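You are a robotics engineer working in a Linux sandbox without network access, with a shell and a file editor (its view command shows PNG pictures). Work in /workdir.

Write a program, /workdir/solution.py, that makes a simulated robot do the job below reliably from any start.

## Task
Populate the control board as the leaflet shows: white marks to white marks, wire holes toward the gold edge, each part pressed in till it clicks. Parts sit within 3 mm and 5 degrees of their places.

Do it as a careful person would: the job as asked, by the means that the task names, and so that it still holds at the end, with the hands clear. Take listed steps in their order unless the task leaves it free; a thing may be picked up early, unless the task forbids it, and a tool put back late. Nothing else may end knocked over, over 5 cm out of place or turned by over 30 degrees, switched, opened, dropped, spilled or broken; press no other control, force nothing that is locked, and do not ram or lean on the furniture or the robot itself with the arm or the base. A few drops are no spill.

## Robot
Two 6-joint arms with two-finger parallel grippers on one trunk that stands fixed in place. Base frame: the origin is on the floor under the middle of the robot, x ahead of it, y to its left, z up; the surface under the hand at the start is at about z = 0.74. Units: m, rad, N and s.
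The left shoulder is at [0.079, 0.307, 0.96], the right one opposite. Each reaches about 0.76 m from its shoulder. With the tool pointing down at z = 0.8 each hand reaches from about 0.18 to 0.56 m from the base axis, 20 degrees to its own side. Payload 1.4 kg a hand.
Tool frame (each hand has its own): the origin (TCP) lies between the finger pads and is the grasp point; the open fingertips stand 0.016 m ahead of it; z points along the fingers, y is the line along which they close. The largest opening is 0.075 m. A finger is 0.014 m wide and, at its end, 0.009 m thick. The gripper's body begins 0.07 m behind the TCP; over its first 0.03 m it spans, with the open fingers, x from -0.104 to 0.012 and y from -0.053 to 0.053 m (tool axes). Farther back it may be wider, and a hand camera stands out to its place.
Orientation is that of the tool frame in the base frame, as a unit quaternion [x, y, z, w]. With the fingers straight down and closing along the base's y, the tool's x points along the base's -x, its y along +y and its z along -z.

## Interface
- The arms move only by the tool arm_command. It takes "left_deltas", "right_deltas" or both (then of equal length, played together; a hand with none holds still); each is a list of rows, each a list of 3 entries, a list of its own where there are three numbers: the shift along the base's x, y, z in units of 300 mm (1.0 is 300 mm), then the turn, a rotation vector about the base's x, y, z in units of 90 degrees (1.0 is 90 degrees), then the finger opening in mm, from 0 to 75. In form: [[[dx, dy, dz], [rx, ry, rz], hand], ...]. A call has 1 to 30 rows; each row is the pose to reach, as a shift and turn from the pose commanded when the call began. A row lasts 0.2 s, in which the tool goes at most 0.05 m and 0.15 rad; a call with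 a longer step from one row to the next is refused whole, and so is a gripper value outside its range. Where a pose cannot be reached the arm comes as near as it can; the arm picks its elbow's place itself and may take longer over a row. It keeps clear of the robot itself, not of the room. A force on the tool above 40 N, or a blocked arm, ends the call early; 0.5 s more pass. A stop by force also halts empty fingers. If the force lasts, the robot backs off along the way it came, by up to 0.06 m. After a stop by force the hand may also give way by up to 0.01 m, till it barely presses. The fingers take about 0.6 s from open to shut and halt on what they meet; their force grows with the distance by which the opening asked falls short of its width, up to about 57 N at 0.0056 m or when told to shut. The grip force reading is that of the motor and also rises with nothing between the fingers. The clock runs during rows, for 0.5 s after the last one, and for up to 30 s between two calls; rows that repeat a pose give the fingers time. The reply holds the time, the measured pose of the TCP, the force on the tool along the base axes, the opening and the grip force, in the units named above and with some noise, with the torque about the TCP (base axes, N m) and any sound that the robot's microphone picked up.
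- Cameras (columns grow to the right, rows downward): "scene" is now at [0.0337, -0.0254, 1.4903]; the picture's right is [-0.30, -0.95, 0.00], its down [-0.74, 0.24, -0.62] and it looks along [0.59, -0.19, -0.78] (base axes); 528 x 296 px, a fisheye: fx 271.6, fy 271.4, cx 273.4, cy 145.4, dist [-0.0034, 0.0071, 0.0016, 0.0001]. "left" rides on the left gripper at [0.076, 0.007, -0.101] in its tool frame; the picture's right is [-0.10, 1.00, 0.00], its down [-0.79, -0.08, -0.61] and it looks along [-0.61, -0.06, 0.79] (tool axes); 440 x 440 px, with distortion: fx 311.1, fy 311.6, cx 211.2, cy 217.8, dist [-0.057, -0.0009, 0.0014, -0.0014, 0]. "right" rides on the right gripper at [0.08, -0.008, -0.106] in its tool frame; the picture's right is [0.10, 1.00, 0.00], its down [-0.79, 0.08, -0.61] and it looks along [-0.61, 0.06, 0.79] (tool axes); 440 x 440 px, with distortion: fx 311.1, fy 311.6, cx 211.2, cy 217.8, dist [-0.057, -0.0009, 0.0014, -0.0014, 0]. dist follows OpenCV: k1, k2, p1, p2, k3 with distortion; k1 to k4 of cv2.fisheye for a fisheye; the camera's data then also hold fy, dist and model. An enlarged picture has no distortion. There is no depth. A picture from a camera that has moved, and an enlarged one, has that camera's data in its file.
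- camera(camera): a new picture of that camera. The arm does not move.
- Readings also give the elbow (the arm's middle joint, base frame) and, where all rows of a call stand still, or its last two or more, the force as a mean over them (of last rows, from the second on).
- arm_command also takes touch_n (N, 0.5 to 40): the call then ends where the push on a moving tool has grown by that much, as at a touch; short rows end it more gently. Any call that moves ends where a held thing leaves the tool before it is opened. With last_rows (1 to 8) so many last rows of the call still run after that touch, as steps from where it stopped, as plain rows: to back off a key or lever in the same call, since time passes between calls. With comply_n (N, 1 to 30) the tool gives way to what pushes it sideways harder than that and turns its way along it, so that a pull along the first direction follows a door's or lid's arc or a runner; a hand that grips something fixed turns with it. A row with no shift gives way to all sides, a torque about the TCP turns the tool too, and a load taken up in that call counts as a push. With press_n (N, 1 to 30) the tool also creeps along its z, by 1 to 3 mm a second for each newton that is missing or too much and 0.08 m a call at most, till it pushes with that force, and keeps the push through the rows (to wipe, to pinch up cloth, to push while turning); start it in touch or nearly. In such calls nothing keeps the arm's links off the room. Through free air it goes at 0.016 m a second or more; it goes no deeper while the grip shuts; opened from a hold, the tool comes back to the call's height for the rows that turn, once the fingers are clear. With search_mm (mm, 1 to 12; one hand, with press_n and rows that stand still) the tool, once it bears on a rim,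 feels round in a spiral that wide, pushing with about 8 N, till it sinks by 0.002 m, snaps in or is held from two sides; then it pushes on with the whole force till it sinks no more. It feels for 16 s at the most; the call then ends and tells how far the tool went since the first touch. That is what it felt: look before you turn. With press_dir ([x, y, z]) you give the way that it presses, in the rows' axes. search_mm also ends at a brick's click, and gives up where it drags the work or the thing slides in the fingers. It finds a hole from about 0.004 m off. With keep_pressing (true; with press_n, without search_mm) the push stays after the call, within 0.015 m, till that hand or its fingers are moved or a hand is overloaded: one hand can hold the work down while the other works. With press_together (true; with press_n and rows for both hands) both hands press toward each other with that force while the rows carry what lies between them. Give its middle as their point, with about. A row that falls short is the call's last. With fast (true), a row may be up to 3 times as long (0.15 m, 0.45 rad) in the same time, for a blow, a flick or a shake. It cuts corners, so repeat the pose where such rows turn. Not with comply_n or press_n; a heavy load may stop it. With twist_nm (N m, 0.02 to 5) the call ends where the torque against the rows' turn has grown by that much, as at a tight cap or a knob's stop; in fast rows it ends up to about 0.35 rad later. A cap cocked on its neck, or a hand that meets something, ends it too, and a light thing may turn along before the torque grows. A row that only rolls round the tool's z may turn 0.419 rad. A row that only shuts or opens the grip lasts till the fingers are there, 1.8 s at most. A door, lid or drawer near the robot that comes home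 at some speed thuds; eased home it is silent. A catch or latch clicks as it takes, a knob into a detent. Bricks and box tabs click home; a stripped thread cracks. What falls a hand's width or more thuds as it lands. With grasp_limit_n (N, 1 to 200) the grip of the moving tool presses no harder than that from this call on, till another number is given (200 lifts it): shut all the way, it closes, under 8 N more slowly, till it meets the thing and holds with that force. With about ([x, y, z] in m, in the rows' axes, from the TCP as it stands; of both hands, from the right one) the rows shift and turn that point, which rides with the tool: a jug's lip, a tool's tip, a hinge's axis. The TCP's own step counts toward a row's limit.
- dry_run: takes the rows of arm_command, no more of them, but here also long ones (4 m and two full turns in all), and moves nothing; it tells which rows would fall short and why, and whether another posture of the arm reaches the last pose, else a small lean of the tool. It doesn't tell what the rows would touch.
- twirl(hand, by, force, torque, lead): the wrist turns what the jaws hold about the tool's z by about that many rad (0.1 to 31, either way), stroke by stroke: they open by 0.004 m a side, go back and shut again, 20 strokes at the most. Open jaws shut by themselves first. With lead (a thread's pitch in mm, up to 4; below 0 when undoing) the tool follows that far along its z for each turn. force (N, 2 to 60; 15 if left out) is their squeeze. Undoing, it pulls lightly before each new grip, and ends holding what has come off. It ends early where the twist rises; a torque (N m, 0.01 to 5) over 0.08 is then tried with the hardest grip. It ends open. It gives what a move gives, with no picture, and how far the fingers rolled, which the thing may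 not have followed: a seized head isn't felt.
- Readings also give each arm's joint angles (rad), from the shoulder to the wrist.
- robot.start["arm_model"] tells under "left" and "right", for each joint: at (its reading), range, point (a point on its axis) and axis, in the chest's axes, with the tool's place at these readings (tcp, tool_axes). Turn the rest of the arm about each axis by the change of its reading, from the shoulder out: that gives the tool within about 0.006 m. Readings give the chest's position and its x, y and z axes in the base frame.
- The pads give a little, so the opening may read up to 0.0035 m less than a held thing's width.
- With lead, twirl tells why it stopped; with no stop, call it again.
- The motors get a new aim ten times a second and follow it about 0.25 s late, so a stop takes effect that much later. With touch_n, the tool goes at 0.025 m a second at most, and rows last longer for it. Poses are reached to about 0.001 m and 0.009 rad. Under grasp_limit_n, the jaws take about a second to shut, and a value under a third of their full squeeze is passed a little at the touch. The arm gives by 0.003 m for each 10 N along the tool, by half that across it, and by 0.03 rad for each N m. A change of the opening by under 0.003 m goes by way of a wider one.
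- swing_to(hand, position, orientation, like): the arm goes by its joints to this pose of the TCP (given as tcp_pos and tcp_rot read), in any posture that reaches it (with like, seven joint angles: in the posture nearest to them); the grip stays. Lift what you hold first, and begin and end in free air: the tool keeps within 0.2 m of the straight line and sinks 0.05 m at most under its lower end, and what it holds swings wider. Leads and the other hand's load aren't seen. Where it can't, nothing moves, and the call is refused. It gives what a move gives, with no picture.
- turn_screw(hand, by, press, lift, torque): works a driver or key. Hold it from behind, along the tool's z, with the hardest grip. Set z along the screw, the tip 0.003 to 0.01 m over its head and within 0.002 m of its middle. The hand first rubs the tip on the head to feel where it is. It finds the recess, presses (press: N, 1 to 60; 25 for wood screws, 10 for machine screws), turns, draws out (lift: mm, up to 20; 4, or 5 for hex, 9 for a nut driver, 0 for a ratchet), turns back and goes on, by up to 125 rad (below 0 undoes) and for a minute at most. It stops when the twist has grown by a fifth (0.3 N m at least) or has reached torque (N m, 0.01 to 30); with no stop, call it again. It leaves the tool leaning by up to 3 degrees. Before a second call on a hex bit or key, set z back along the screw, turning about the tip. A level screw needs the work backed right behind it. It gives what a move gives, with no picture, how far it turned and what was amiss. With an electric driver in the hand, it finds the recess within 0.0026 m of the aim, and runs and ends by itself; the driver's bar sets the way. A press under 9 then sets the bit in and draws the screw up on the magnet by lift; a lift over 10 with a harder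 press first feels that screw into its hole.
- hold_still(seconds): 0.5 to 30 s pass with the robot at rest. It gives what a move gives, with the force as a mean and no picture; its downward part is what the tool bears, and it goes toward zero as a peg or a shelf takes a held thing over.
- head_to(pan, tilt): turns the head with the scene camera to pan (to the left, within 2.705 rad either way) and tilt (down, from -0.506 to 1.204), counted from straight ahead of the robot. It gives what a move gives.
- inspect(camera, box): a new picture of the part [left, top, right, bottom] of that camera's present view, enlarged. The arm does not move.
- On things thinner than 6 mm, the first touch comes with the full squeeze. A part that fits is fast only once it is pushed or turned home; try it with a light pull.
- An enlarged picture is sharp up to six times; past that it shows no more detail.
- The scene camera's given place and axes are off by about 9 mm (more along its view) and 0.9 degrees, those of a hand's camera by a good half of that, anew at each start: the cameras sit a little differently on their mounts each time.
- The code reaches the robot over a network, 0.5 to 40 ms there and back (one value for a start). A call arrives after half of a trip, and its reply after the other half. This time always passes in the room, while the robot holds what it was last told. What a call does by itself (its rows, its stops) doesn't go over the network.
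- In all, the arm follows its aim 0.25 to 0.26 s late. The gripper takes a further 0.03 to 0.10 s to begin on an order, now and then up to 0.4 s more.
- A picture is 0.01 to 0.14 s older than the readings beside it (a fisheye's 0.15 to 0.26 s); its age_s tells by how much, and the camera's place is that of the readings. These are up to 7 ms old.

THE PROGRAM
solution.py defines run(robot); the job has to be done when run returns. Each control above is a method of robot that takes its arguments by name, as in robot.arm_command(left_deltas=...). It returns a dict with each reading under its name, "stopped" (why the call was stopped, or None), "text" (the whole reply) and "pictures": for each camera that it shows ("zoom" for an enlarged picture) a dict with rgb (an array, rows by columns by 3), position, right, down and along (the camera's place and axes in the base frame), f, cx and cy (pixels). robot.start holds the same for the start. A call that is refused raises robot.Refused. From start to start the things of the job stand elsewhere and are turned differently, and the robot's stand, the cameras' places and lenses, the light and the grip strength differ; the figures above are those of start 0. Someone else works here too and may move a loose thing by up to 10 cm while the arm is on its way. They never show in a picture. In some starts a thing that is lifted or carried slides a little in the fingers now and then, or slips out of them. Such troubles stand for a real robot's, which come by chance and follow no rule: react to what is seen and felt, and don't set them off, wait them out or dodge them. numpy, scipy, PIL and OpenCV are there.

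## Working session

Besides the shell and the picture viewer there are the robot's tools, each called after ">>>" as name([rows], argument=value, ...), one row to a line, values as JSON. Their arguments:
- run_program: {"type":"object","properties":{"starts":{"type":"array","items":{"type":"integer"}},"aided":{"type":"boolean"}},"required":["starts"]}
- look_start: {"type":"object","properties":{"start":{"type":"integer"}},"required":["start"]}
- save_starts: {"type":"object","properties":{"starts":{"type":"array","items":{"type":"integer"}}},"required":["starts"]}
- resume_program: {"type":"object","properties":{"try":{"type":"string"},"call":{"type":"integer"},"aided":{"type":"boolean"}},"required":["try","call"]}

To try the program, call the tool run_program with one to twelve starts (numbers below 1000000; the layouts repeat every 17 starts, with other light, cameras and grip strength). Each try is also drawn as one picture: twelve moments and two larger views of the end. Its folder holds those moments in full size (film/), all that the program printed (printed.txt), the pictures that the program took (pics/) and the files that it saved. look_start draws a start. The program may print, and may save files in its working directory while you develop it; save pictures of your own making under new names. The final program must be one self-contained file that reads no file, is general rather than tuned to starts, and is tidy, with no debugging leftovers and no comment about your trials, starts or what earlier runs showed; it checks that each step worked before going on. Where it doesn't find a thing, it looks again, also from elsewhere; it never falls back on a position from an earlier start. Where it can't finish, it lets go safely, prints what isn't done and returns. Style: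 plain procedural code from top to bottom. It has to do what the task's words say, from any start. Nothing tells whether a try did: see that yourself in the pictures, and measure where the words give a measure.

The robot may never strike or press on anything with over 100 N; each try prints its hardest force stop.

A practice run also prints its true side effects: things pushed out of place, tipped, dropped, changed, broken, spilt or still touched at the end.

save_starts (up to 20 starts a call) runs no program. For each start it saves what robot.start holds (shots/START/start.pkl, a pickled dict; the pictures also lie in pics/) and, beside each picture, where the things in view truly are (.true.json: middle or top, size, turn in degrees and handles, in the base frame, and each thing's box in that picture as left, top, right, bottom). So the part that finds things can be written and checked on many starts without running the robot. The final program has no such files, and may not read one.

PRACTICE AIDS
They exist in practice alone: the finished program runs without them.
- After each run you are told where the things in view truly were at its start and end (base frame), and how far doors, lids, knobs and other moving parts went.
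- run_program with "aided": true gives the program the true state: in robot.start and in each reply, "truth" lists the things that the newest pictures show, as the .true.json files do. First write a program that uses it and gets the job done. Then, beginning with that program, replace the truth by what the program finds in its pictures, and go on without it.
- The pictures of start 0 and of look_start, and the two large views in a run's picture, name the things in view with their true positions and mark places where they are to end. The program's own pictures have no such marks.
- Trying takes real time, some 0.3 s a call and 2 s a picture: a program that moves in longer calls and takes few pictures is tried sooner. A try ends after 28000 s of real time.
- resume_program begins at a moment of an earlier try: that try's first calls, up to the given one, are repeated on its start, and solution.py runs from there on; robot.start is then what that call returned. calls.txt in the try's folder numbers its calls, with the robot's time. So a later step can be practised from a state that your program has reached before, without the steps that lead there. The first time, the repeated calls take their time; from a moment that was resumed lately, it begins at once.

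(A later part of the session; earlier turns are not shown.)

View /workdir/tmp/a.png

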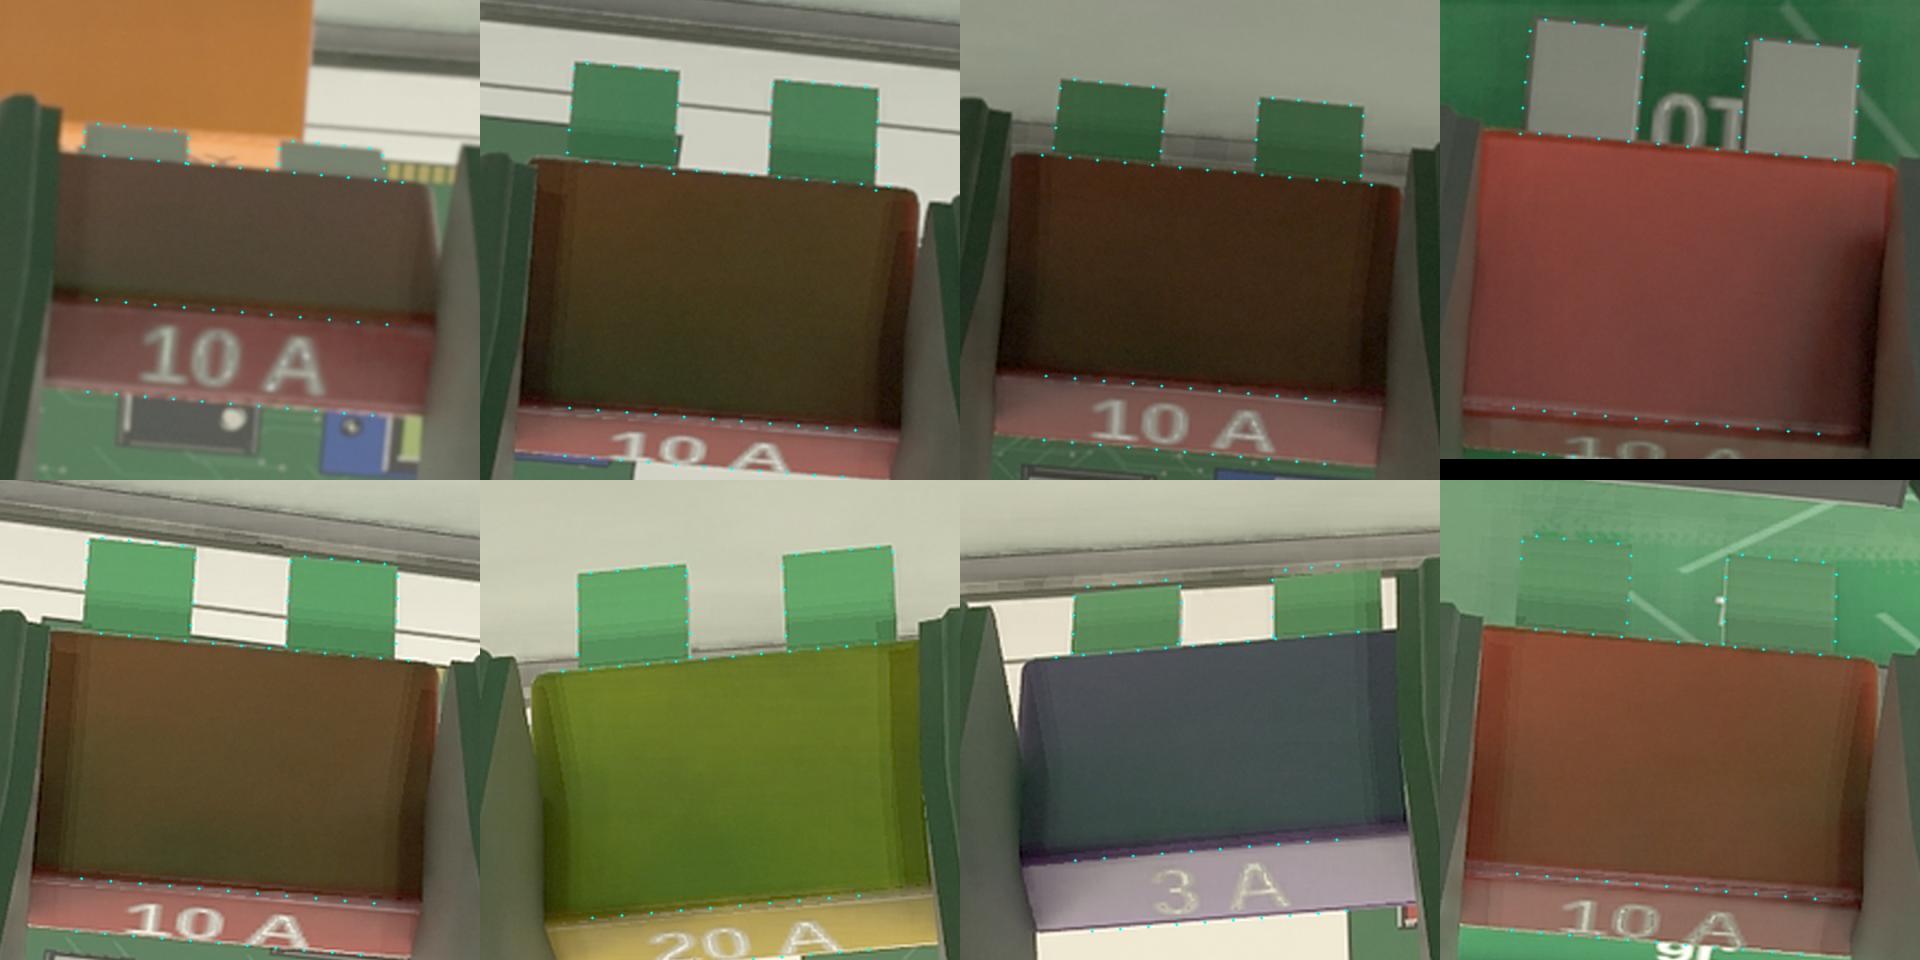

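```bash
cd /workdir && wc -l src/*.py dev/hook.py && cat mk.sh && cat dev/hook.py && cat src/00_head.py src/24_shapes.py src/25_job.py
```

```text
   64 src/00_head.py
   86 src/10_kin.py
  122 src/20_board.py
  138 src/22_solids.py
   80 src/24_shapes.py
   34 src/25_job.py
  114 src/26_find.py
  106 src/28_survey.py
  139 src/30_cal.py
  201 src/40_room.py
  182 src/50_plan.py
  154 src/60_pick.py
  160 src/70_seat.py
   96 src/80_run.py
   52 dev/hook.py
 1728 total
#!/bin/bash
# usage: mk.sh file...  -> solution.py = src + given dev files + hook
cd /workdir; cat src/*.py "$@" dev/hook.py > solution.py; python3 -c "import ast;ast.parse(open('solution.py').read())"

# ======== development logging (not part of the final program)
import pickle, time, os, traceback
LOG = []
T0, LIMIT = time.time(), 900
_call = call
def call(name, **k):
    t = time.time()
    if t - T0 > LIMIT: raise RuntimeError("dev time limit")
    r = _call(name, **k)
    e = {a: b for a, b in r.items() if a != "pictures"}
    e["pics"] = {c: {a: b for a, b in p.items() if a != "rgb"} for c, p in r.get("pictures", {}).items()}
    e.update(name=name, args=k, real=time.time() - t, n=len(LOG) + 1, tag=S.get("tag"), scene=S["scene"],
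             arms={h: {a: (b.copy() if hasattr(b, "copy") else b) for a, b in S[h].items() if a != "views"} for h in SIDE if h in S})
    LOG.append(e)
    if e.get("heard") or e.get("stopped") or "out of reach" in e.get("text", ""): dbg("      !", e.get("heard"), e.get("stopped"), [l for l in e["text"].split("\n") if "out of reach" in l])
    if len(LOG) % 100 == 0: pickle.dump({"log": LOG}, open("log.pkl", "wb"))
    return r
def note(**k):
    LOG[-1].setdefault("note", {}).update(k)
def snapshot():
    return pickle.dumps({k: v for k, v in S.items() if k not in ("robot", "now")})
_run = run
def run(robot):
    np.set_printoptions(precision=2, suppress=True, linewidth=200)
    try:
        _run(robot)
    except Exception:
        print(traceback.format_exc())
    finally:
        pickle.dump({"start": {a: b for a, b in robot.start.items() if a != "pictures"}, "log": LOG, "S": snapshot()}, open("log.pkl", "wb"))
SHOTS = []
def dbg(tag, *a, draw=None, **k):
    def f(v): return "%.2f" % v if isinstance(v, (float, np.floating)) else str(np.round(v, 1)) if isinstance(v, np.ndarray) else str(v)
    line = " ".join([str(len(LOG)), tag, *map(str, a), *(n + "=" + f(v) for n, v in k.items())])
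    if draw is not None:
        view, name, T = draw
        im = cv2.resize(np.ascontiguousarray(view["rgb"][..., ::-1]), None, fx=1.5, fy=1.5)
        for p in project(view, outline(view, SHAPES[name], T)[0]): cv2.circle(im, tuple(np.int32(((p + 0.5) * 1.5 - 0.5) * 16).tolist()), 12, (0, 0, 255), -1, cv2.LINE_AA, 4)
        cv2.imwrite("d%04d_%s.jpg" % (len(LOG), tag), im)
    open("dbg.txt", "a").write(line + "\n")
def sounds():
    return S["now"].get("heard"), S["now"]["stopped"]
def truth_check(hand, goal, name=None):
    if "truth" not in S["robot"].start: return
    est = goal if name else held_pose(hand); name = name or S[hand]["held"]["name"]
    call("camera", camera=hand); tr = LOG[-1].get("truth", [])
    B = np.r_[np.round((-S["base"][:2, 3] - [0.34, 0.02]) / 0.05) * 0.05 + [0.34, 0.02], 0.756]; m = apply(est, SHAPES[name]["middle"])
    t = min(tr, key=lambda t: norm(np.array(t["centre"]) - B - m), default=None)
    if t: dbg("   truth", t["name"], off_est=(np.array(t["centre"]) - B - m) * 1e3, off_goal=(np.array(t["centre"]) - B - apply(goal, SHAPES[name]["middle"])) * 1e3, yaw=t.get("yaw"), tilt=t.get("tilt"))
def skip(name): return kind(name) in SKIP
SKIP = ["chip", "capacitor", "relay", "plug", "spacer", "display"]
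"""Populate the control board in the order of its leaflet.

All places are given in the board's frame: the origin is the middle of the board's top face, z points up and
the gold edge lies toward -x. Lengths are in m, unless a table says mm.
"""
import functools
import itertools

import cv2
import numpy as np
from scipy.spatial import ConvexHull, cKDTree
from scipy.spatial.transform import Rotation

S = {}  # all that is known about the robot and the bench
SIDE = {"left": 1, "right": -1}
TABLE = -0.016
X, Y, Z = np.eye(3)


# ---------------------------------------------------------------- poses (4 x 4 matrices)

def rot(v):
    return cv2.Rodrigues(np.asarray(v, float))[0]


def rotvec(R):
    return Rotation.from_matrix(R).as_rotvec()


def pose(p=(0, 0, 0), R=np.eye(3)):
    T = np.eye(4)
    T[:3, :3], T[:3, 3] = R, p
    return T


def turn(axis, degrees):
    return pose(R=rot(np.radians(degrees) * axis))


def inv(T):
    return pose(-T[:3, :3].T @ T[:3, 3], T[:3, :3].T)


def apply(T, points):
    return np.asarray(points) @ T[:3, :3].T + T[:3, 3]


def nudge(T, d):
    """T turned about its own origin by d[:3] and shifted by d[3:]."""
    return pose(T[:3, 3] + d[3:], rot(d[:3]) @ T[:3, :3])


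def gap(A, B):
    """The nudge that takes A to B."""
    return np.r_[rotvec(B[:3, :3] @ A[:3, :3].T), B[:3, 3] - A[:3, 3]]


def raised(T, height):
    return pose([0, 0, height]) @ T


def norm(v):
    return np.linalg.norm(v, axis=-1)



# ---------------------------------------------------------------- the parts, the board and the fingers (mm)
# A part's origin is the middle of its underside as it sits on the board, with its length along y.

def chip(half, legs):
    return shape(block(both(7.06), both(half), (5.3, 10), "black", 0.4),
                 drum(0, half - 5.5, [(3.2, 10), (3.2, 10.1)], "white"),
                 *(block((7.45 * s, 8.05 * s), both(legs), (0, 8.3), "any") for s in (1, -1)))


def relay(paint):
    return shape(block(both(10.5), both(14), (5.5, 29.5), paint, 1),
                 *(block((5.6 * s, 6.4 * s), (y - 1.4, y + 1.4), (0, 5.5), "any") for s in (1, -1) for y in (-9, -3, 3, 9)))


def plug(paint, poles):
    half, rows = 2.54 * poles, 5.08 * (np.arange(poles) - (poles - 1) / 2)
    return shape(block(both(7.5), both(half + 1), (7, 22), paint, 1), block(both(5), both(half), (0, 8), paint, 0.6),
                 *(drum(2, y, [(1.8, 22), (1.8, 22.15)], "metal") for y in rows),
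                 *(block((-7.65, -7.5), (y - 1.8, y + 1.8), (11, 17), "black") for y in rows))


def fuse(paint):
    return shape(block(both(3), both(9.5), (7, 20), paint, 1),
                 *(block(both(0.5), (2.4 * s, 7.4 * s), (0, 7), "metal") for s in (1, -1)))


def socket(paint, width, length, slot, reach, height):
    """Two end walls and bars between them, with bevelled slots that span slot in x and twice reach in y."""
    bars = [((slot[1], width), (1.2, 0)), ((-width, -slot[1]), (0, 1.2))] + [(both(slot[0]), (1.2, 1.2))] * (slot[0] > 0)
    return shape(block(both(width), (reach, length), (0, height), paint, 0, (0, 0, 1.2, 0), 1.6),
                 block(both(width), (-length, -reach), (0, height), paint, 0, (0, 0, 0, 1.2), 1.6),
                 *(block(x, both(reach), (0, height), paint, 0, bevel + (0, 0), 1.6) for x, bevel in bars))


def finger(s):
    """The finger on the side s of the tool's y, as it looks when the gripper is shut."""
    tip = [(x, y * s, z) for z, thick, back in ((15.5, 2.4, -6), (-10, 6.5, -30)) for x in (5.7, back) for y in (0, thick)]
    root = [(x, y * s, z) for z, inner, thick, back in ((-10, 0, 6.5, -30), (-52, 2.5, 22, -70), (-62, 3, 23, -95))
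            for x in (5.7, back) for y in (inner, thick)]
    return shape((np.array(tip), "black", 0), (np.array(root), "black", 0))


def bolted(x, y):
    return block((x - 11.5, x + 11.5), (y - 11.5, y + 11.5), (-16, -13), "any"), drum(x, y, [(5, -13), (5, -9)], "any")


SHAPES = {
    "long chip": chip(26, 25), "short chip": chip(18.4, 17.25),
    "capacitor": shape(drum(0, 0, [(7.5, 0), (9, 1.5), (9, 34.4)], "blue"),
                       drum(0, 0, [(9.1, 34.4), (9.1, 43), (8.3, 45), (6.3, 46)], "white"),
                       drum(0, 0, [(6, 46), (6, 46.1)], "blue"), drum(0, 0, [(4.5, 46.1), (4.5, 46.2)], "metal")),
    "black relay": relay("black"), "orange relay": relay("orange"),
    "red fuse": fuse("red"), "yellow fuse": fuse("yellow"), "purple fuse": fuse("purple"),
    "grey plug": plug("grey", 4), "green plug": plug("green", 6),
    "spacer": shape(drum(0, 0, [(6, 0), (6, 8.7)], "white"), drum(0, 0, [(6, 8.7), (6, 21.8)], "white"),
                    drum(0, 0, [(2.5, 21.8), (2.5, 26.8), (1.4, 28.7)], "white")),
    "display": shape(block(both(16), both(50), (0, 1.4), "blue"), block(both(14), both(31), (1.4, 10.6), "black", 0.5),
                     block(both(9), both(27), (10.6, 10.7), "lime"),
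                     *(drum(0, y, [(3, 1.4), (3, 1.5)], "any") for y in both(42))),
    "U1": socket("grey", 11.5, 28.4, (6.67, 8.57), 25.3, 6), "U2": socket("grey", 11.5, 20.8, (6.67, 8.57), 17.7, 6),
    "K": socket("white", 11.1, 14.6, (5.05, 7), 11, 7), "F": socket("black", 5, 11.5, (0, 1), 7.95, 8),
    "J4": socket("grey", 7.95, 13.1, (0, 5.4), 10.57, 8), "J6": socket("green", 7.95, 18.2, (0, 5.4), 15.65, 8),
    "C": shape(block(both(4), both(23.5), (0, 2), "black"),
               block(both(7), (23.5, 27), (0, 16), "black", 0, (0, 0, 1.7, 0), 2.7),
               block(both(7), (-27, -23.5), (0, 16), "white", 0, (0, 0, 0, 1.7), 2.7),
               *(block((9.4 * s, 12 * s), y, (0, 15), "any", 0, (1.7 * (s > 0), 1.7 * (s < 0), 0, 0), 2.3)
                 for s in (1, -1) for y in ((12, 19), (-19, -12)))),
    "pin": shape(drum(0, 0, [(2.5, 0), (2.5, 5.8), (1.4, 7.9)], "any")),
    "finger +": finger(1), "finger -": finger(-1),
    "frame": shape(block(both(86), both(126), (-16, 0), "any"), *bolted(0, 145), *bolted(0, -145),
                   *(block((85.5 * s, 93.5 * s), both(133.5), (-16, 3), "any") for s in (1, -1)),
                   *(block(both(93.5), (125.5 * s, 133.5 * s), (-16, 3), "any") for s in (1, -1)), grain=5),
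    "capacitor rack": shape(block(both(16), both(70), (-16, 0), "black"), *bolted(27, 0), *bolted(-27, 0), grain=3),
    "fuse rack": shape(block(both(13), both(70), (-16, -12), "black"), *bolted(24, 0), *bolted(-24, 0),
                       *(block(both(5), (y - 11.5, y + 11.5), (-12, -4), "black") for y in (-50, 0, 50)), grain=3),
    "leaflet": shape(*(block((x - 3, 160), both(213), (-16, 1.75 * x + 8), "any") for x in range(0, 150, 10)), grain=99),
    "trunk": shape(block((-200, 164), both(428), (500, 858), "any"), grain=999),
}


def at(x, y, z):
    return pose(np.array([x, y, z]) / 1000)


SOCKETS = {"U1": ("U1", at(0, 68, 0)), "U2": ("U2", at(0, -22, 0)),
           "C1": ("C", at(-52, 88, 0)), "C2": ("C", at(-52, 24, 0)), "C3": ("C", at(-52, -40, 0)),
           "K1": ("K", at(58, 100, 0)), "K2": ("K", at(58, 54, 0)), "K3": ("K", at(58, 8, 0)), "K4": ("K", at(58, -38, 0)),
           "10 A": ("F", at(-12, -99, 0)), "20 A": ("F", at(-39, -99, 0)), "3 A": ("F", at(-66, -99, 0)),
           "J4": ("J4", at(26, -96, 0)), "J6": ("J6", at(66, -96, 0)),
           "left pin": ("pin", at(0, 110, 0)), "right pin": ("pin", at(0, 26, 0))}

# The leaflet's steps: the part, its socket, and its pose in that socket.
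LYING = at(0, 23, 11) @ turn(X, 90)
JOB = [("long chip", "U1", at(0, 0, 0.5)), ("short chip", "U2", at(0, 0, 0.5)),
       ("capacitor", "C1", LYING), ("capacitor", "C2", LYING), ("capacitor", "C3", LYING),
       ("black relay", "K1", at(0, 0, 1.5)), ("orange relay", "K2", at(0, 0, 1.5)),
       ("orange relay", "K3", at(0, 0, 1.5)), ("black relay", "K4", at(0, 0, 1.5)),
       ("red fuse", "10 A", at(0, 0, 1)), ("yellow fuse", "20 A", at(0, 0, 1)), ("purple fuse", "3 A", at(0, 0, 1)),
       ("grey plug", "J4", at(0, 0, 0.5)), ("green plug", "J6", at(0, 0, 0.5)),
       ("spacer", "left pin", at(0, 0, 0)), ("spacer", "right pin", at(0, 0, 0)),
       ("display", "right pin", at(0, 42, 21.8))]

# The faces that each kind of part can rest on (see resting), the usual one first.
RESTS = {"chip": (0, 5, 1, 2), "capacitor": (0, 3, 5), "relay": (0, 1, 3, 5), "fuse": (1, 3, 5),
         "plug": (0, 1, 2, 3, 4, 5), "spacer": (0, 3), "display": (0, 5)}
# The least turn about its z (degrees) after which a part looks the same.
SYMMETRY = {"relay": 180, "fuse": 180, "display": 180, "capacitor": 1, "spacer": 1}
ROUND = ("capacitor", "spacer")


def kind(name):
    return name.split()[-1]
```

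```bash
cd /workdir && cat src/60_pick.py src/70_seat.py src/80_run.py
```

```text
# ---------------------------------------------------------------- taking a part

NEARBY = np.diag([0.008, 0.008, 0.1, 0.003, 0.003, 0.0008]) ** 2


def look_over():
    """One sharp picture of the whole bench from the head, with both arms out of the way."""
    for hand in SIDE:
        park(hand)
    return stitched([zoom("scene", [x, y, TABLE], 0.19) for x in (-0.03, 0.21) for y in (-0.42, -0.14, 0.14, 0.42)])


def look_again():
    """Find all parts that aren't seated yet anew."""
    view, S["loose"] = look_over(), []
    S["loose"] = survey(view, [step[0] for step in S["steps"]])
    dbg("survey", [(t["name"], round(float(t["score"]), 2)) for t in S["loose"]])
    map_heights()


def seen_from_hand(hand, thing):
    """How the hand's camera finds a loose part moved from where it was noted (a shift and a turn about z), or None."""
    name, point = thing["name"], middle_of(thing)
    view = zoom(hand, point, SHAPES[name]["radius"] + 0.026)
    view["screens"] = finger_screens(hand) + screens([other for other in S["loose"] + S["fixed"] if other is not thing])
    spun = lambda degrees: pose(point) @ turn(Z, degrees) @ pose(-point)
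    score, T = locate(view, name, point, 0.016, [spun(degrees) @ thing["T"] for degrees in (0, -12, 12)], NEARBY)
    if kind(name) in ("chip", "plug"):
        other, U = locate(view, name, point, 0.016, [spun(180) @ thing["T"]], NEARBY)
        score, T = (other, U) if other > score + 0.04 else (score, T)
    yaw = 0 if name in ROUND and abs(T[2, 2]) > 0.9 else np.degrees(gap(thing["T"], T)[2])
    dbg("seen", name, score=score, shift=(apply(T, SHAPES[name]["middle"]) - point) * 1e3, yaw=yaw, draw=(view, name, T))
    return pose(apply(T, SHAPES[name]["middle"]) - point) @ spun(yaw) if score > 0.62 else None


def tip_height(T):
    return apply(T, [[-0.0075, 0, 0.0155], [0.0065, 0, 0.0155]])[:, 2].min() - TABLE


def holds(hand):
    """Whether the fingers still stand as far apart as the part is wide."""
    held = S[hand]["held"]
    return bool(held) and -0.0045 < S["now"][hand + "_finger_gap"] - held["width"] < 0.0025


def held_pose(hand):
    return tool(hand) @ inv(S[hand]["held"]["grasp"])


def spare_room(T, width):
    """How much wider (mm) than a part the fingers can open with the tool at T."""
    return {0: 10, 1: 6}.get(tightness(T[None], np.array([width]))[0], 4)


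def let_go(hand):
    width, S[hand]["held"] = S[hand]["held"]["width"], None
    set_fingers(hand, 1000 * width + spare_room(tool(hand), width) - 1)


def approach(hand, thing, T, width):
    """Hover over a loose part and look at it; gives its move from where it was noted, or None if the plan is void."""
    top = apply(thing["T"], SHAPES[thing["name"]]["corners"])[:, 2].max() - TABLE
    set_fingers(hand, 1000 * width + 25)
    if not travel(hand, raised(T, top - tip_height(T) + 0.025)):
        return None
    moved = seen_from_hand(hand, thing)
    if moved is None:
        rise(hand, 0.03)
        look_again()
    elif norm(apply(moved, middle_of(thing)) - middle_of(thing)) > 0.009 or norm(rotvec(moved[:3, :3])) > 0.2:
        thing["T"] = raised(moved @ thing["T"], thing["T"][2, 3] - (moved @ thing["T"])[2, 3])
        return None
    return moved


def pick(hand, thing, T, width):
    """Grip a loose part with the tool at T and lift it; tells whether the hand holds it."""
    name, body = thing["name"], SHAPES[thing["name"]]
    spare = spare_room(T, width)
    above, height = apply(thing["T"], body["corners"])[:, 2].max() - TABLE - tip_height(T), tip_height(T)
    moved = approach(hand, thing, T, width)
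    if moved is None:
        return False
    spot, T = moved @ thing["T"], moved @ T
    S[hand]["opening"] = min(75, 1000 * width + spare)
    settle(hand, raised(T, above + 0.004), 0.0002 * spare, 0.002, 5)
    on_table = height < 0.0025
    glide(hand, raised(T, -(height + 0.002) * on_table), 0.008)
    dbg("down", miss=gap(T, tool(hand)) * 1e3, height=height * 1e3, spare=spare)
    if tool(hand)[2, 3] - T[2, 3] < 0.004:
        miss = gap(tool(hand), T)
        if on_table:
            spot = raised(spot, -miss[5] + height)
        elif abs(miss[5]) > 0.0012 or norm(miss[3:5]) > 0.002:
            settle(hand, T, 0.002, 0.0012, 2)
            dbg("down again", miss=gap(T, tool(hand)) * 1e3)
        set_fingers(hand, 0, grasp_limit_n=200)
        grasp = inv(spot) @ tool(hand)
        middle = grasp[:3, 3] - grasp[:3, 1] * (grasp[:3, 1] @ (grasp[:3, 3] - body["middle"]))
        S[hand]["held"] = {"name": name, "grasp": pose(middle, (inv(spot) @ T)[:3, :3]), "width": width}
        dbg("shut", gap=S["now"][hand + "_finger_gap"] * 1e3, width=width * 1e3)
        if not holds(hand):
            S[hand]["held"] = None
            set_fingers(hand, 1000 * width + spare)
    rise(hand, above + 0.012)
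    return holds(hand)


def measure_grasp(hand):
    """Measure in a picture how the part lies in the fingers; gives how well the picture bears it out."""
    held = S[hand]["held"]
    body, prior = SHAPES[held["name"]], inv(held["grasp"])
    view = zoom(hand, apply(tool(hand) @ prior, body["middle"]), body["radius"] + 0.008)
    view["T"] = S[hand]["mount"]
    view["screens"] = [(finger, inv(tool(hand)) @ T, margin) for finger, T, margin in finger_screens(hand)]
    doubt, fits = np.diag([0.015, 0.15, 0.015, 0.004, 0.0006, 0.004]) ** 2, []
    for pitch, x, z in itertools.product((0, -15, 15, -30, 30)[:5 if kind(held["name"]) == "fuse" else 3], (0, -4, 4), (0, 4)):
        start = at(x, 0, 10 + z) @ turn(Y, pitch) @ at(0, 0, -10) @ prior
        T, cover, score = fit_shape(view, body, start, doubt, (6, 3, 2, 1), prior)
        d = gap(prior, T)
        fits.append((score - 0.01 * np.sqrt(d @ np.linalg.solve(doubt, d)), T))
    score, T = max(fits, key=lambda fit: fit[0])
    dbg("grasp", score=score, change=np.r_[gap(prior, T)[:3], apply(T, body["middle"]) - apply(prior, body["middle"])] * 1e3, draw=(view, held["name"], T))
    note(prior=prior, fitted=T, part=held["name"])
    held["grasp"] = inv(T)
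    return score


def put_down(hand, goal):
    """Set the held part on the table where it can best be gripped anew; tells whether that worked."""
    held = S[hand]["held"]
    name = held["name"]
    stops, rest, _ = ways_on(name, goal, held_pose(hand)[2, :3])
    poses = alike(name, leaning(name, stops), False)
    costs = pose_costs(hand, raised(poses, 0.002).reshape(-1, 4, 4), held["grasp"][None], np.array([held["width"]])).reshape(poses.shape[:3])
    costs += np.minimum(rest, 50)[:, None, None] + 2 * abs(poses[..., 2, 2]) * (name == "capacitor")
    for index in np.argsort(costs, axis=None)[:20]:
        choice = np.unravel_index(index, costs.shape)
        T = poses[choice] @ held["grasp"]
        if costs[choice] < np.inf and reachable(hand, T):
            break
    else:
        return False
    dbg("layover", cost=costs[choice], at=stops[choice[0]][:3, 3] * 1e3, lean=choice[1])
    if not travel(hand, raised(T, 0.012)) or not holds(hand):
        return False
    glide(hand, raised(T, -0.002), 0.006)
    dbg("set down", miss=gap(T, tool(hand)) * 1e3)
    let_go(hand)
    rise(hand, 0.035)
    S["loose"].append({"name": name, "T": stops[choice[0]]})
    return True


# ---------------------------------------------------------------- seating a part

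def entry_height(name):
    """How far over its seat a part is clear of its socket."""
    return 0.0145 if name == "capacitor" else 0.0055 if kind(name) in ("chip", "relay") else 0.0075


def seating_pose(hand, goal):
    """The goal as it suits the held part best, or None if it can't be seated from this grasp."""
    held = S[hand]["held"]
    poses = alike(held["name"], goal, False)
    if held["name"] in ROUND:
        twist = np.degrees(np.arctan2(held["grasp"][1, 1], held["grasp"][0, 1]))
        poses = poses @ turn(Z, -twist)
    for lenience in (0, 0.002, 0.004):
        costs = pose_costs(hand, raised(poses, lenience), held["grasp"][None], np.array([held["width"]]), True)[:, 0]
        if costs.min() < np.inf:
            return poses[costs.argmin()]
    return None


def hinge_of(grasp):
    """The middle of the pads' touch on a fuse that is held by its ends, in the tool's frame."""
    off = np.maximum(0, abs(apply(grasp, PAD / 1000) - [0, 0, 0.0135]) - [0.003, 1, 0.0065])
    return np.average(PAD / 1000, 0, np.exp(-1000 * norm(off)) ** 2)


def push(hand, T, way, point, force):
    """Aim at T so that the tool, which goes this way, gets there while it pushes at the point with this force."""
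    lead = np.clip((joints_for(hand, pose(0.005 * way) @ T) - joints_for(hand, T)) / 0.002, -1, 1) * play(joints(hand))
    aim = joints_for(hand, T) + lead + strain(hand, point, force * way)
    return command(hand, [*np.linspace(S[hand]["aim"], aim, 4)[1:], aim])


def ease(hand):
    command(hand, np.linspace(S[hand]["aim"], joints(hand), 4)[1:])


def pivot(hand, end):
    """Swing a fuse in the fingers till its blades stand at this angle: grip it lightly and wipe them on a wall."""
    arm, held = S[hand], S[hand]["held"]
    hinge, start = hinge_of(held["grasp"]), blade_angle(held["grasp"])
    path, way, force = wipe(hand, start, end, hinge, apply(held["grasp"], hinge)[2]), np.sign(end - start), 3
    dbg("pivot", start=start, end=end, hinge=hinge * 1e3, reach=apply(held["grasp"], hinge)[2] * 1e3, ok=path is not None and np.degrees(np.arctan2(path[0][2, 0], -path[0][2, 2])))
    if path is None or not travel(hand, raised(path[0], 0.035)) or not holds(hand):
        return
    dbg("board", ok=sight_near(hand, path[0][:3, 3] * 0.7))
    glide(hand, pose([-way * 0.004, 0, 0.01]) @ path[0])
    set_fingers(hand, 0, grasp_limit_n=1)
    settle(hand, pose(-way * 0.004 * X) @ path[0], 0.0015, 0.001, 3)
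    marks = way * path[:, 0, 3]
    for _ in range(30):
        place = way * tool(hand)[0, 3]
        if place > marks[-1] + arm["give"] or force > 16 or not holds(hand):
            break
        T = pose([way * (place + 0.002), path[0][1, 3], np.interp(place - 0.002, marks, path[:, 2, 3])], path[0][:3, :3])
        push(hand, T, way * X, apply(T, hinge) - 0.012 * Z, force * (place > marks[0] - 0.002))
        force += way * tool(hand)[0, 3] < place + 0.001
        dbg("   wipe", force=force, miss=gap(T, tool(hand))[3:] * 1e3, past=(way * tool(hand)[0, 3] - marks[-1]) * 1e3, felt=np.array(S["now"][hand + "_ft_force"]))
    past = way * tool(hand)[0, 3] - marks[-1]
    ease(hand)
    glide(hand, pose([-way * 0.006, 0, 0.002]) @ tool(hand))
    set_fingers(hand, 0, grasp_limit_n=200)
    rise(hand, 0.02)
    held["grasp"] = held["grasp"] @ pose(hinge) @ turn(Y, start - end) @ pose(-hinge)
    if holds(hand):
        measure_grasp(hand)
        arm["give"] = np.clip(past + way * (end - blade_angle(held["grasp"])) / 5000, 0, 0.01)
        dbg("pivoted", angle=blade_angle(held["grasp"]), give=arm["give"] * 1e3, tool=np.degrees(np.arctan2(tool(hand)[2, 0], -tool(hand)[2, 2])), hinge=hinge_of(held["grasp"]) * 1e3)
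        truth_check(hand, np.eye(4))


def line_up(hand, goal):
    """Set the held part on the mouth of its socket; gives the tool's pose for the seated part, or None."""
    held = S[hand]["held"]
    entry, middle = entry_height(held["name"]), apply(goal, SHAPES[held["name"]]["middle"])
    if not holds(hand) or not sight_near(hand, middle):
        return None
    measure_grasp(hand)
    truth_check(hand, goal)
    place = seating_pose(hand, goal)
    if place is None:
        return None
    T = place @ held["grasp"]
    for tolerance in np.linspace(0.0009, 0.0015, 7):
        settle(hand, raised(T, entry + 0.003), 0.001, 0.0015, 3)
        glide(hand, raised(T, entry - 0.003), 0.004, free=False)
        miss = apply(held_pose(hand), SHAPES[held["name"]]["middle"]) - middle
        if abs(miss[:2]).max() < tolerance + 0.0006:
            dbg("board", ok=sight_board(hand, middle * [0.8, 0.8, 0], 0.06))
            miss = apply(held_pose(hand), SHAPES[held["name"]]["middle"]) - middle
        dbg("entered", miss=miss * 1e3, tilt=np.degrees(np.arctan2(T[2, 0], -T[2, 2])))
        if abs(miss[:2]).max() < tolerance or miss[2] < entry - 0.0025:
            truth_check(hand, goal)
            break
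    return T if holds(hand) else None


def press(hand, T, point, depth):
    """Push straight down at the point, ever harder, while the tool sinks by this depth to T or till something clicks."""
    clicks = S["clicks"]
    for force in (5, 12, 19, 26):
        height = tool(hand)[2, 3] - T[2, 3]
        if S["clicks"] > clicks or force > 12 and height > 0.6 * depth:
            break
        pushed = push(hand, raised(T, max(0, height - 0.003)), -Z, point, force)
        dbg("pressed", force=force, miss=gap(T, tool(hand)) * 1e3, felt=np.array(S["now"][hand + "_ft_force"]))
        if not pushed:
            break
    ease(hand)
    dbg("eased", miss=gap(T, tool(hand)) * 1e3, felt=np.array(S["now"][hand + "_ft_force"]))


def caught(hand):
    """Whether the held part sticks in its socket. It is tried sideways, as a pull would lift the whole board."""
    T, places = tool(hand), []
    for shift in (0.005, -0.005, 0):
        glide(hand, pose([shift, shift, 0]) @ T, 0.008, free=False)
        places.append(tool(hand)[:2, 3])
    dbg("wiggle", travel=norm(places[0] - places[1]) * 1e3)
    return norm(places[0] - places[1]) < 0.0075


def press_home(hand, T, point, clicks):
    """Leave a part in its socket. Till it has clicked, grip it higher and press again: the fingers may be in the way."""
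    held = S[hand]["held"]
    if S["clicks"] <= clicks:
        press(hand, T, point, 1)
    short = max(0, tool(hand)[2, 3] - T[2, 3])
    let_go(hand)
    for higher in (0.003, 0.006, 0.009):
        if S["clicks"] <= clicks:
            dbg("regrip", higher=higher * 1e3)
            settle(hand, raised(T, short + higher), 0.0015, 0.001, 3)
            set_fingers(hand, 0)
            press(hand, raised(T, higher), point, 1)
            S[hand]["held"] = held
            let_go(hand)
    rise(hand, 0.035)


def seat(hand, goal):
    """Try to put the held part into its socket; tells whether it was left there."""
    held, clicks = S[hand]["held"], S["clicks"]
    entry, middle = entry_height(held["name"]), apply(goal, SHAPES[held["name"]]["middle"])
    travel(hand, raised(goal @ held["grasp"], entry + 0.008))
    for _ in range(4):
        T = line_up(hand, goal)
        if T is None:
            return False
        press(hand, T, middle, entry)
        if S["clicks"] > clicks or caught(hand):
            press_home(hand, T, middle, clicks)
            truth_check(hand, goal, held["name"])
            return True
        truth_check(hand, goal)
        rise(hand, 0.01)
    return False


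# ---------------------------------------------------------------- the job

def prepare(robot):
    """Find the board and all that is on the bench, and calibrate both arms; tells whether that worked."""
    set_up(robot)
    S["steps"] = list(JOB)
    for hand in SIDE:
        park(hand)
    S["base"] = find_board()
    if S["base"] is None:
        return False
    for hand in SIDE:
        S[hand]["base"] = S["base"]
    view = look_over()
    leaflet = find_leaflet(view)
    S["fixed"] += [{"name": "leaflet", "T": leaflet}] * (leaflet is not None)
    S["fixed"] += survey(view, ["capacitor rack", "fuse rack"])
    S["loose"] = survey(view, [step[0] for step in JOB])
    map_heights()
    for hand in SIDE:
        if not learn_arm(hand):
            return False
        park(hand)
        dbg("learnt", hand, n=len(S[hand]["views"]), fit=S[hand]["fit"] * 1e3)
    S["base"] = pose(np.mean([apply(S[hand]["base"], CHEST) for hand in SIDE], 0) - CHEST)
    return True


def take(name, goal, failed):
    """Pick up the part of this name that is easiest to bring to the goal; gives the hand that holds it, or None."""
    choices = [(cost + 3.5 * sum(norm(gap(T, other) * [1, 1, 1, 30, 30, 30]) < 0.35 for other in failed), hand, T, width, thing)
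               for thing in S["loose"] if thing["name"] == name for cost, hand, T, width in grasp_choices(thing, goal)]
    for cost, hand, T, width, thing in sorted(choices, key=lambda choice: choice[0]):
        if reachable(hand, T):
            break
    else:
        dbg("no choice", len(choices))
        map_heights()
        look_again()
        return None
    dbg("choice", hand, cost=cost, tilt=np.degrees(np.arctan2(T[2, 0], -T[2, 2])), width=width * 1e3, at=middle_of(thing) * 1e3)
    map_heights()
    park("left" if hand == "right" else "right")
    map_heights(but=thing)
    noted = thing["T"]
    if pick(hand, thing, T, width):
        S["loose"] = [other for other in S["loose"] if other is not thing]
        return hand
    S[hand]["held"] = None
    failed += [T] * (thing["T"] is noted)
    return None


def place(name, goal):
    """Bring a part of this name to the goal, setting it down and gripping it anew as often as that takes."""
    failed = []
    for _ in range(8):
        hand = take(name, goal, failed)
        if hand is None:
            continue
        for _ in range(4 if kind(name) == "fuse" and S[hand]["held"]["width"] == 0.019 else 0):
            angle = blade_angle(S[hand]["held"]["grasp"])
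            if holds(hand) and -30 < angle < 90 and (angle > 36 or seating_pose(hand, goal) is None):
                pivot(hand, after_pivot(hand, goal)[1])
        if seating_pose(hand, goal) is not None and seat(hand, seating_pose(hand, goal)):
            return True
        if holds(hand) and not put_down(hand, goal) and holds(hand):
            return False
        if S[hand]["held"]:
            dbg("LOST")
            let_go(hand)
            look_again()
    return False


def run(robot):
    if not prepare(robot):
        print("Not done: the board could not be seen well enough to work on it.")
        return
    for step in JOB:
        name, socket_name, position = step
        goal = SOCKETS[socket_name][1] @ position
        dbg("=====", name)
        if skip(name):
            continue
        if place(name, goal):
            S["fixed"].append({"name": name, "T": goal})
            S["steps"] = [other for other in S["steps"] if other is not step]
        else:
            print("Not done:", name)
            return
    map_heights()
    for hand in SIDE:
        park(hand)
```

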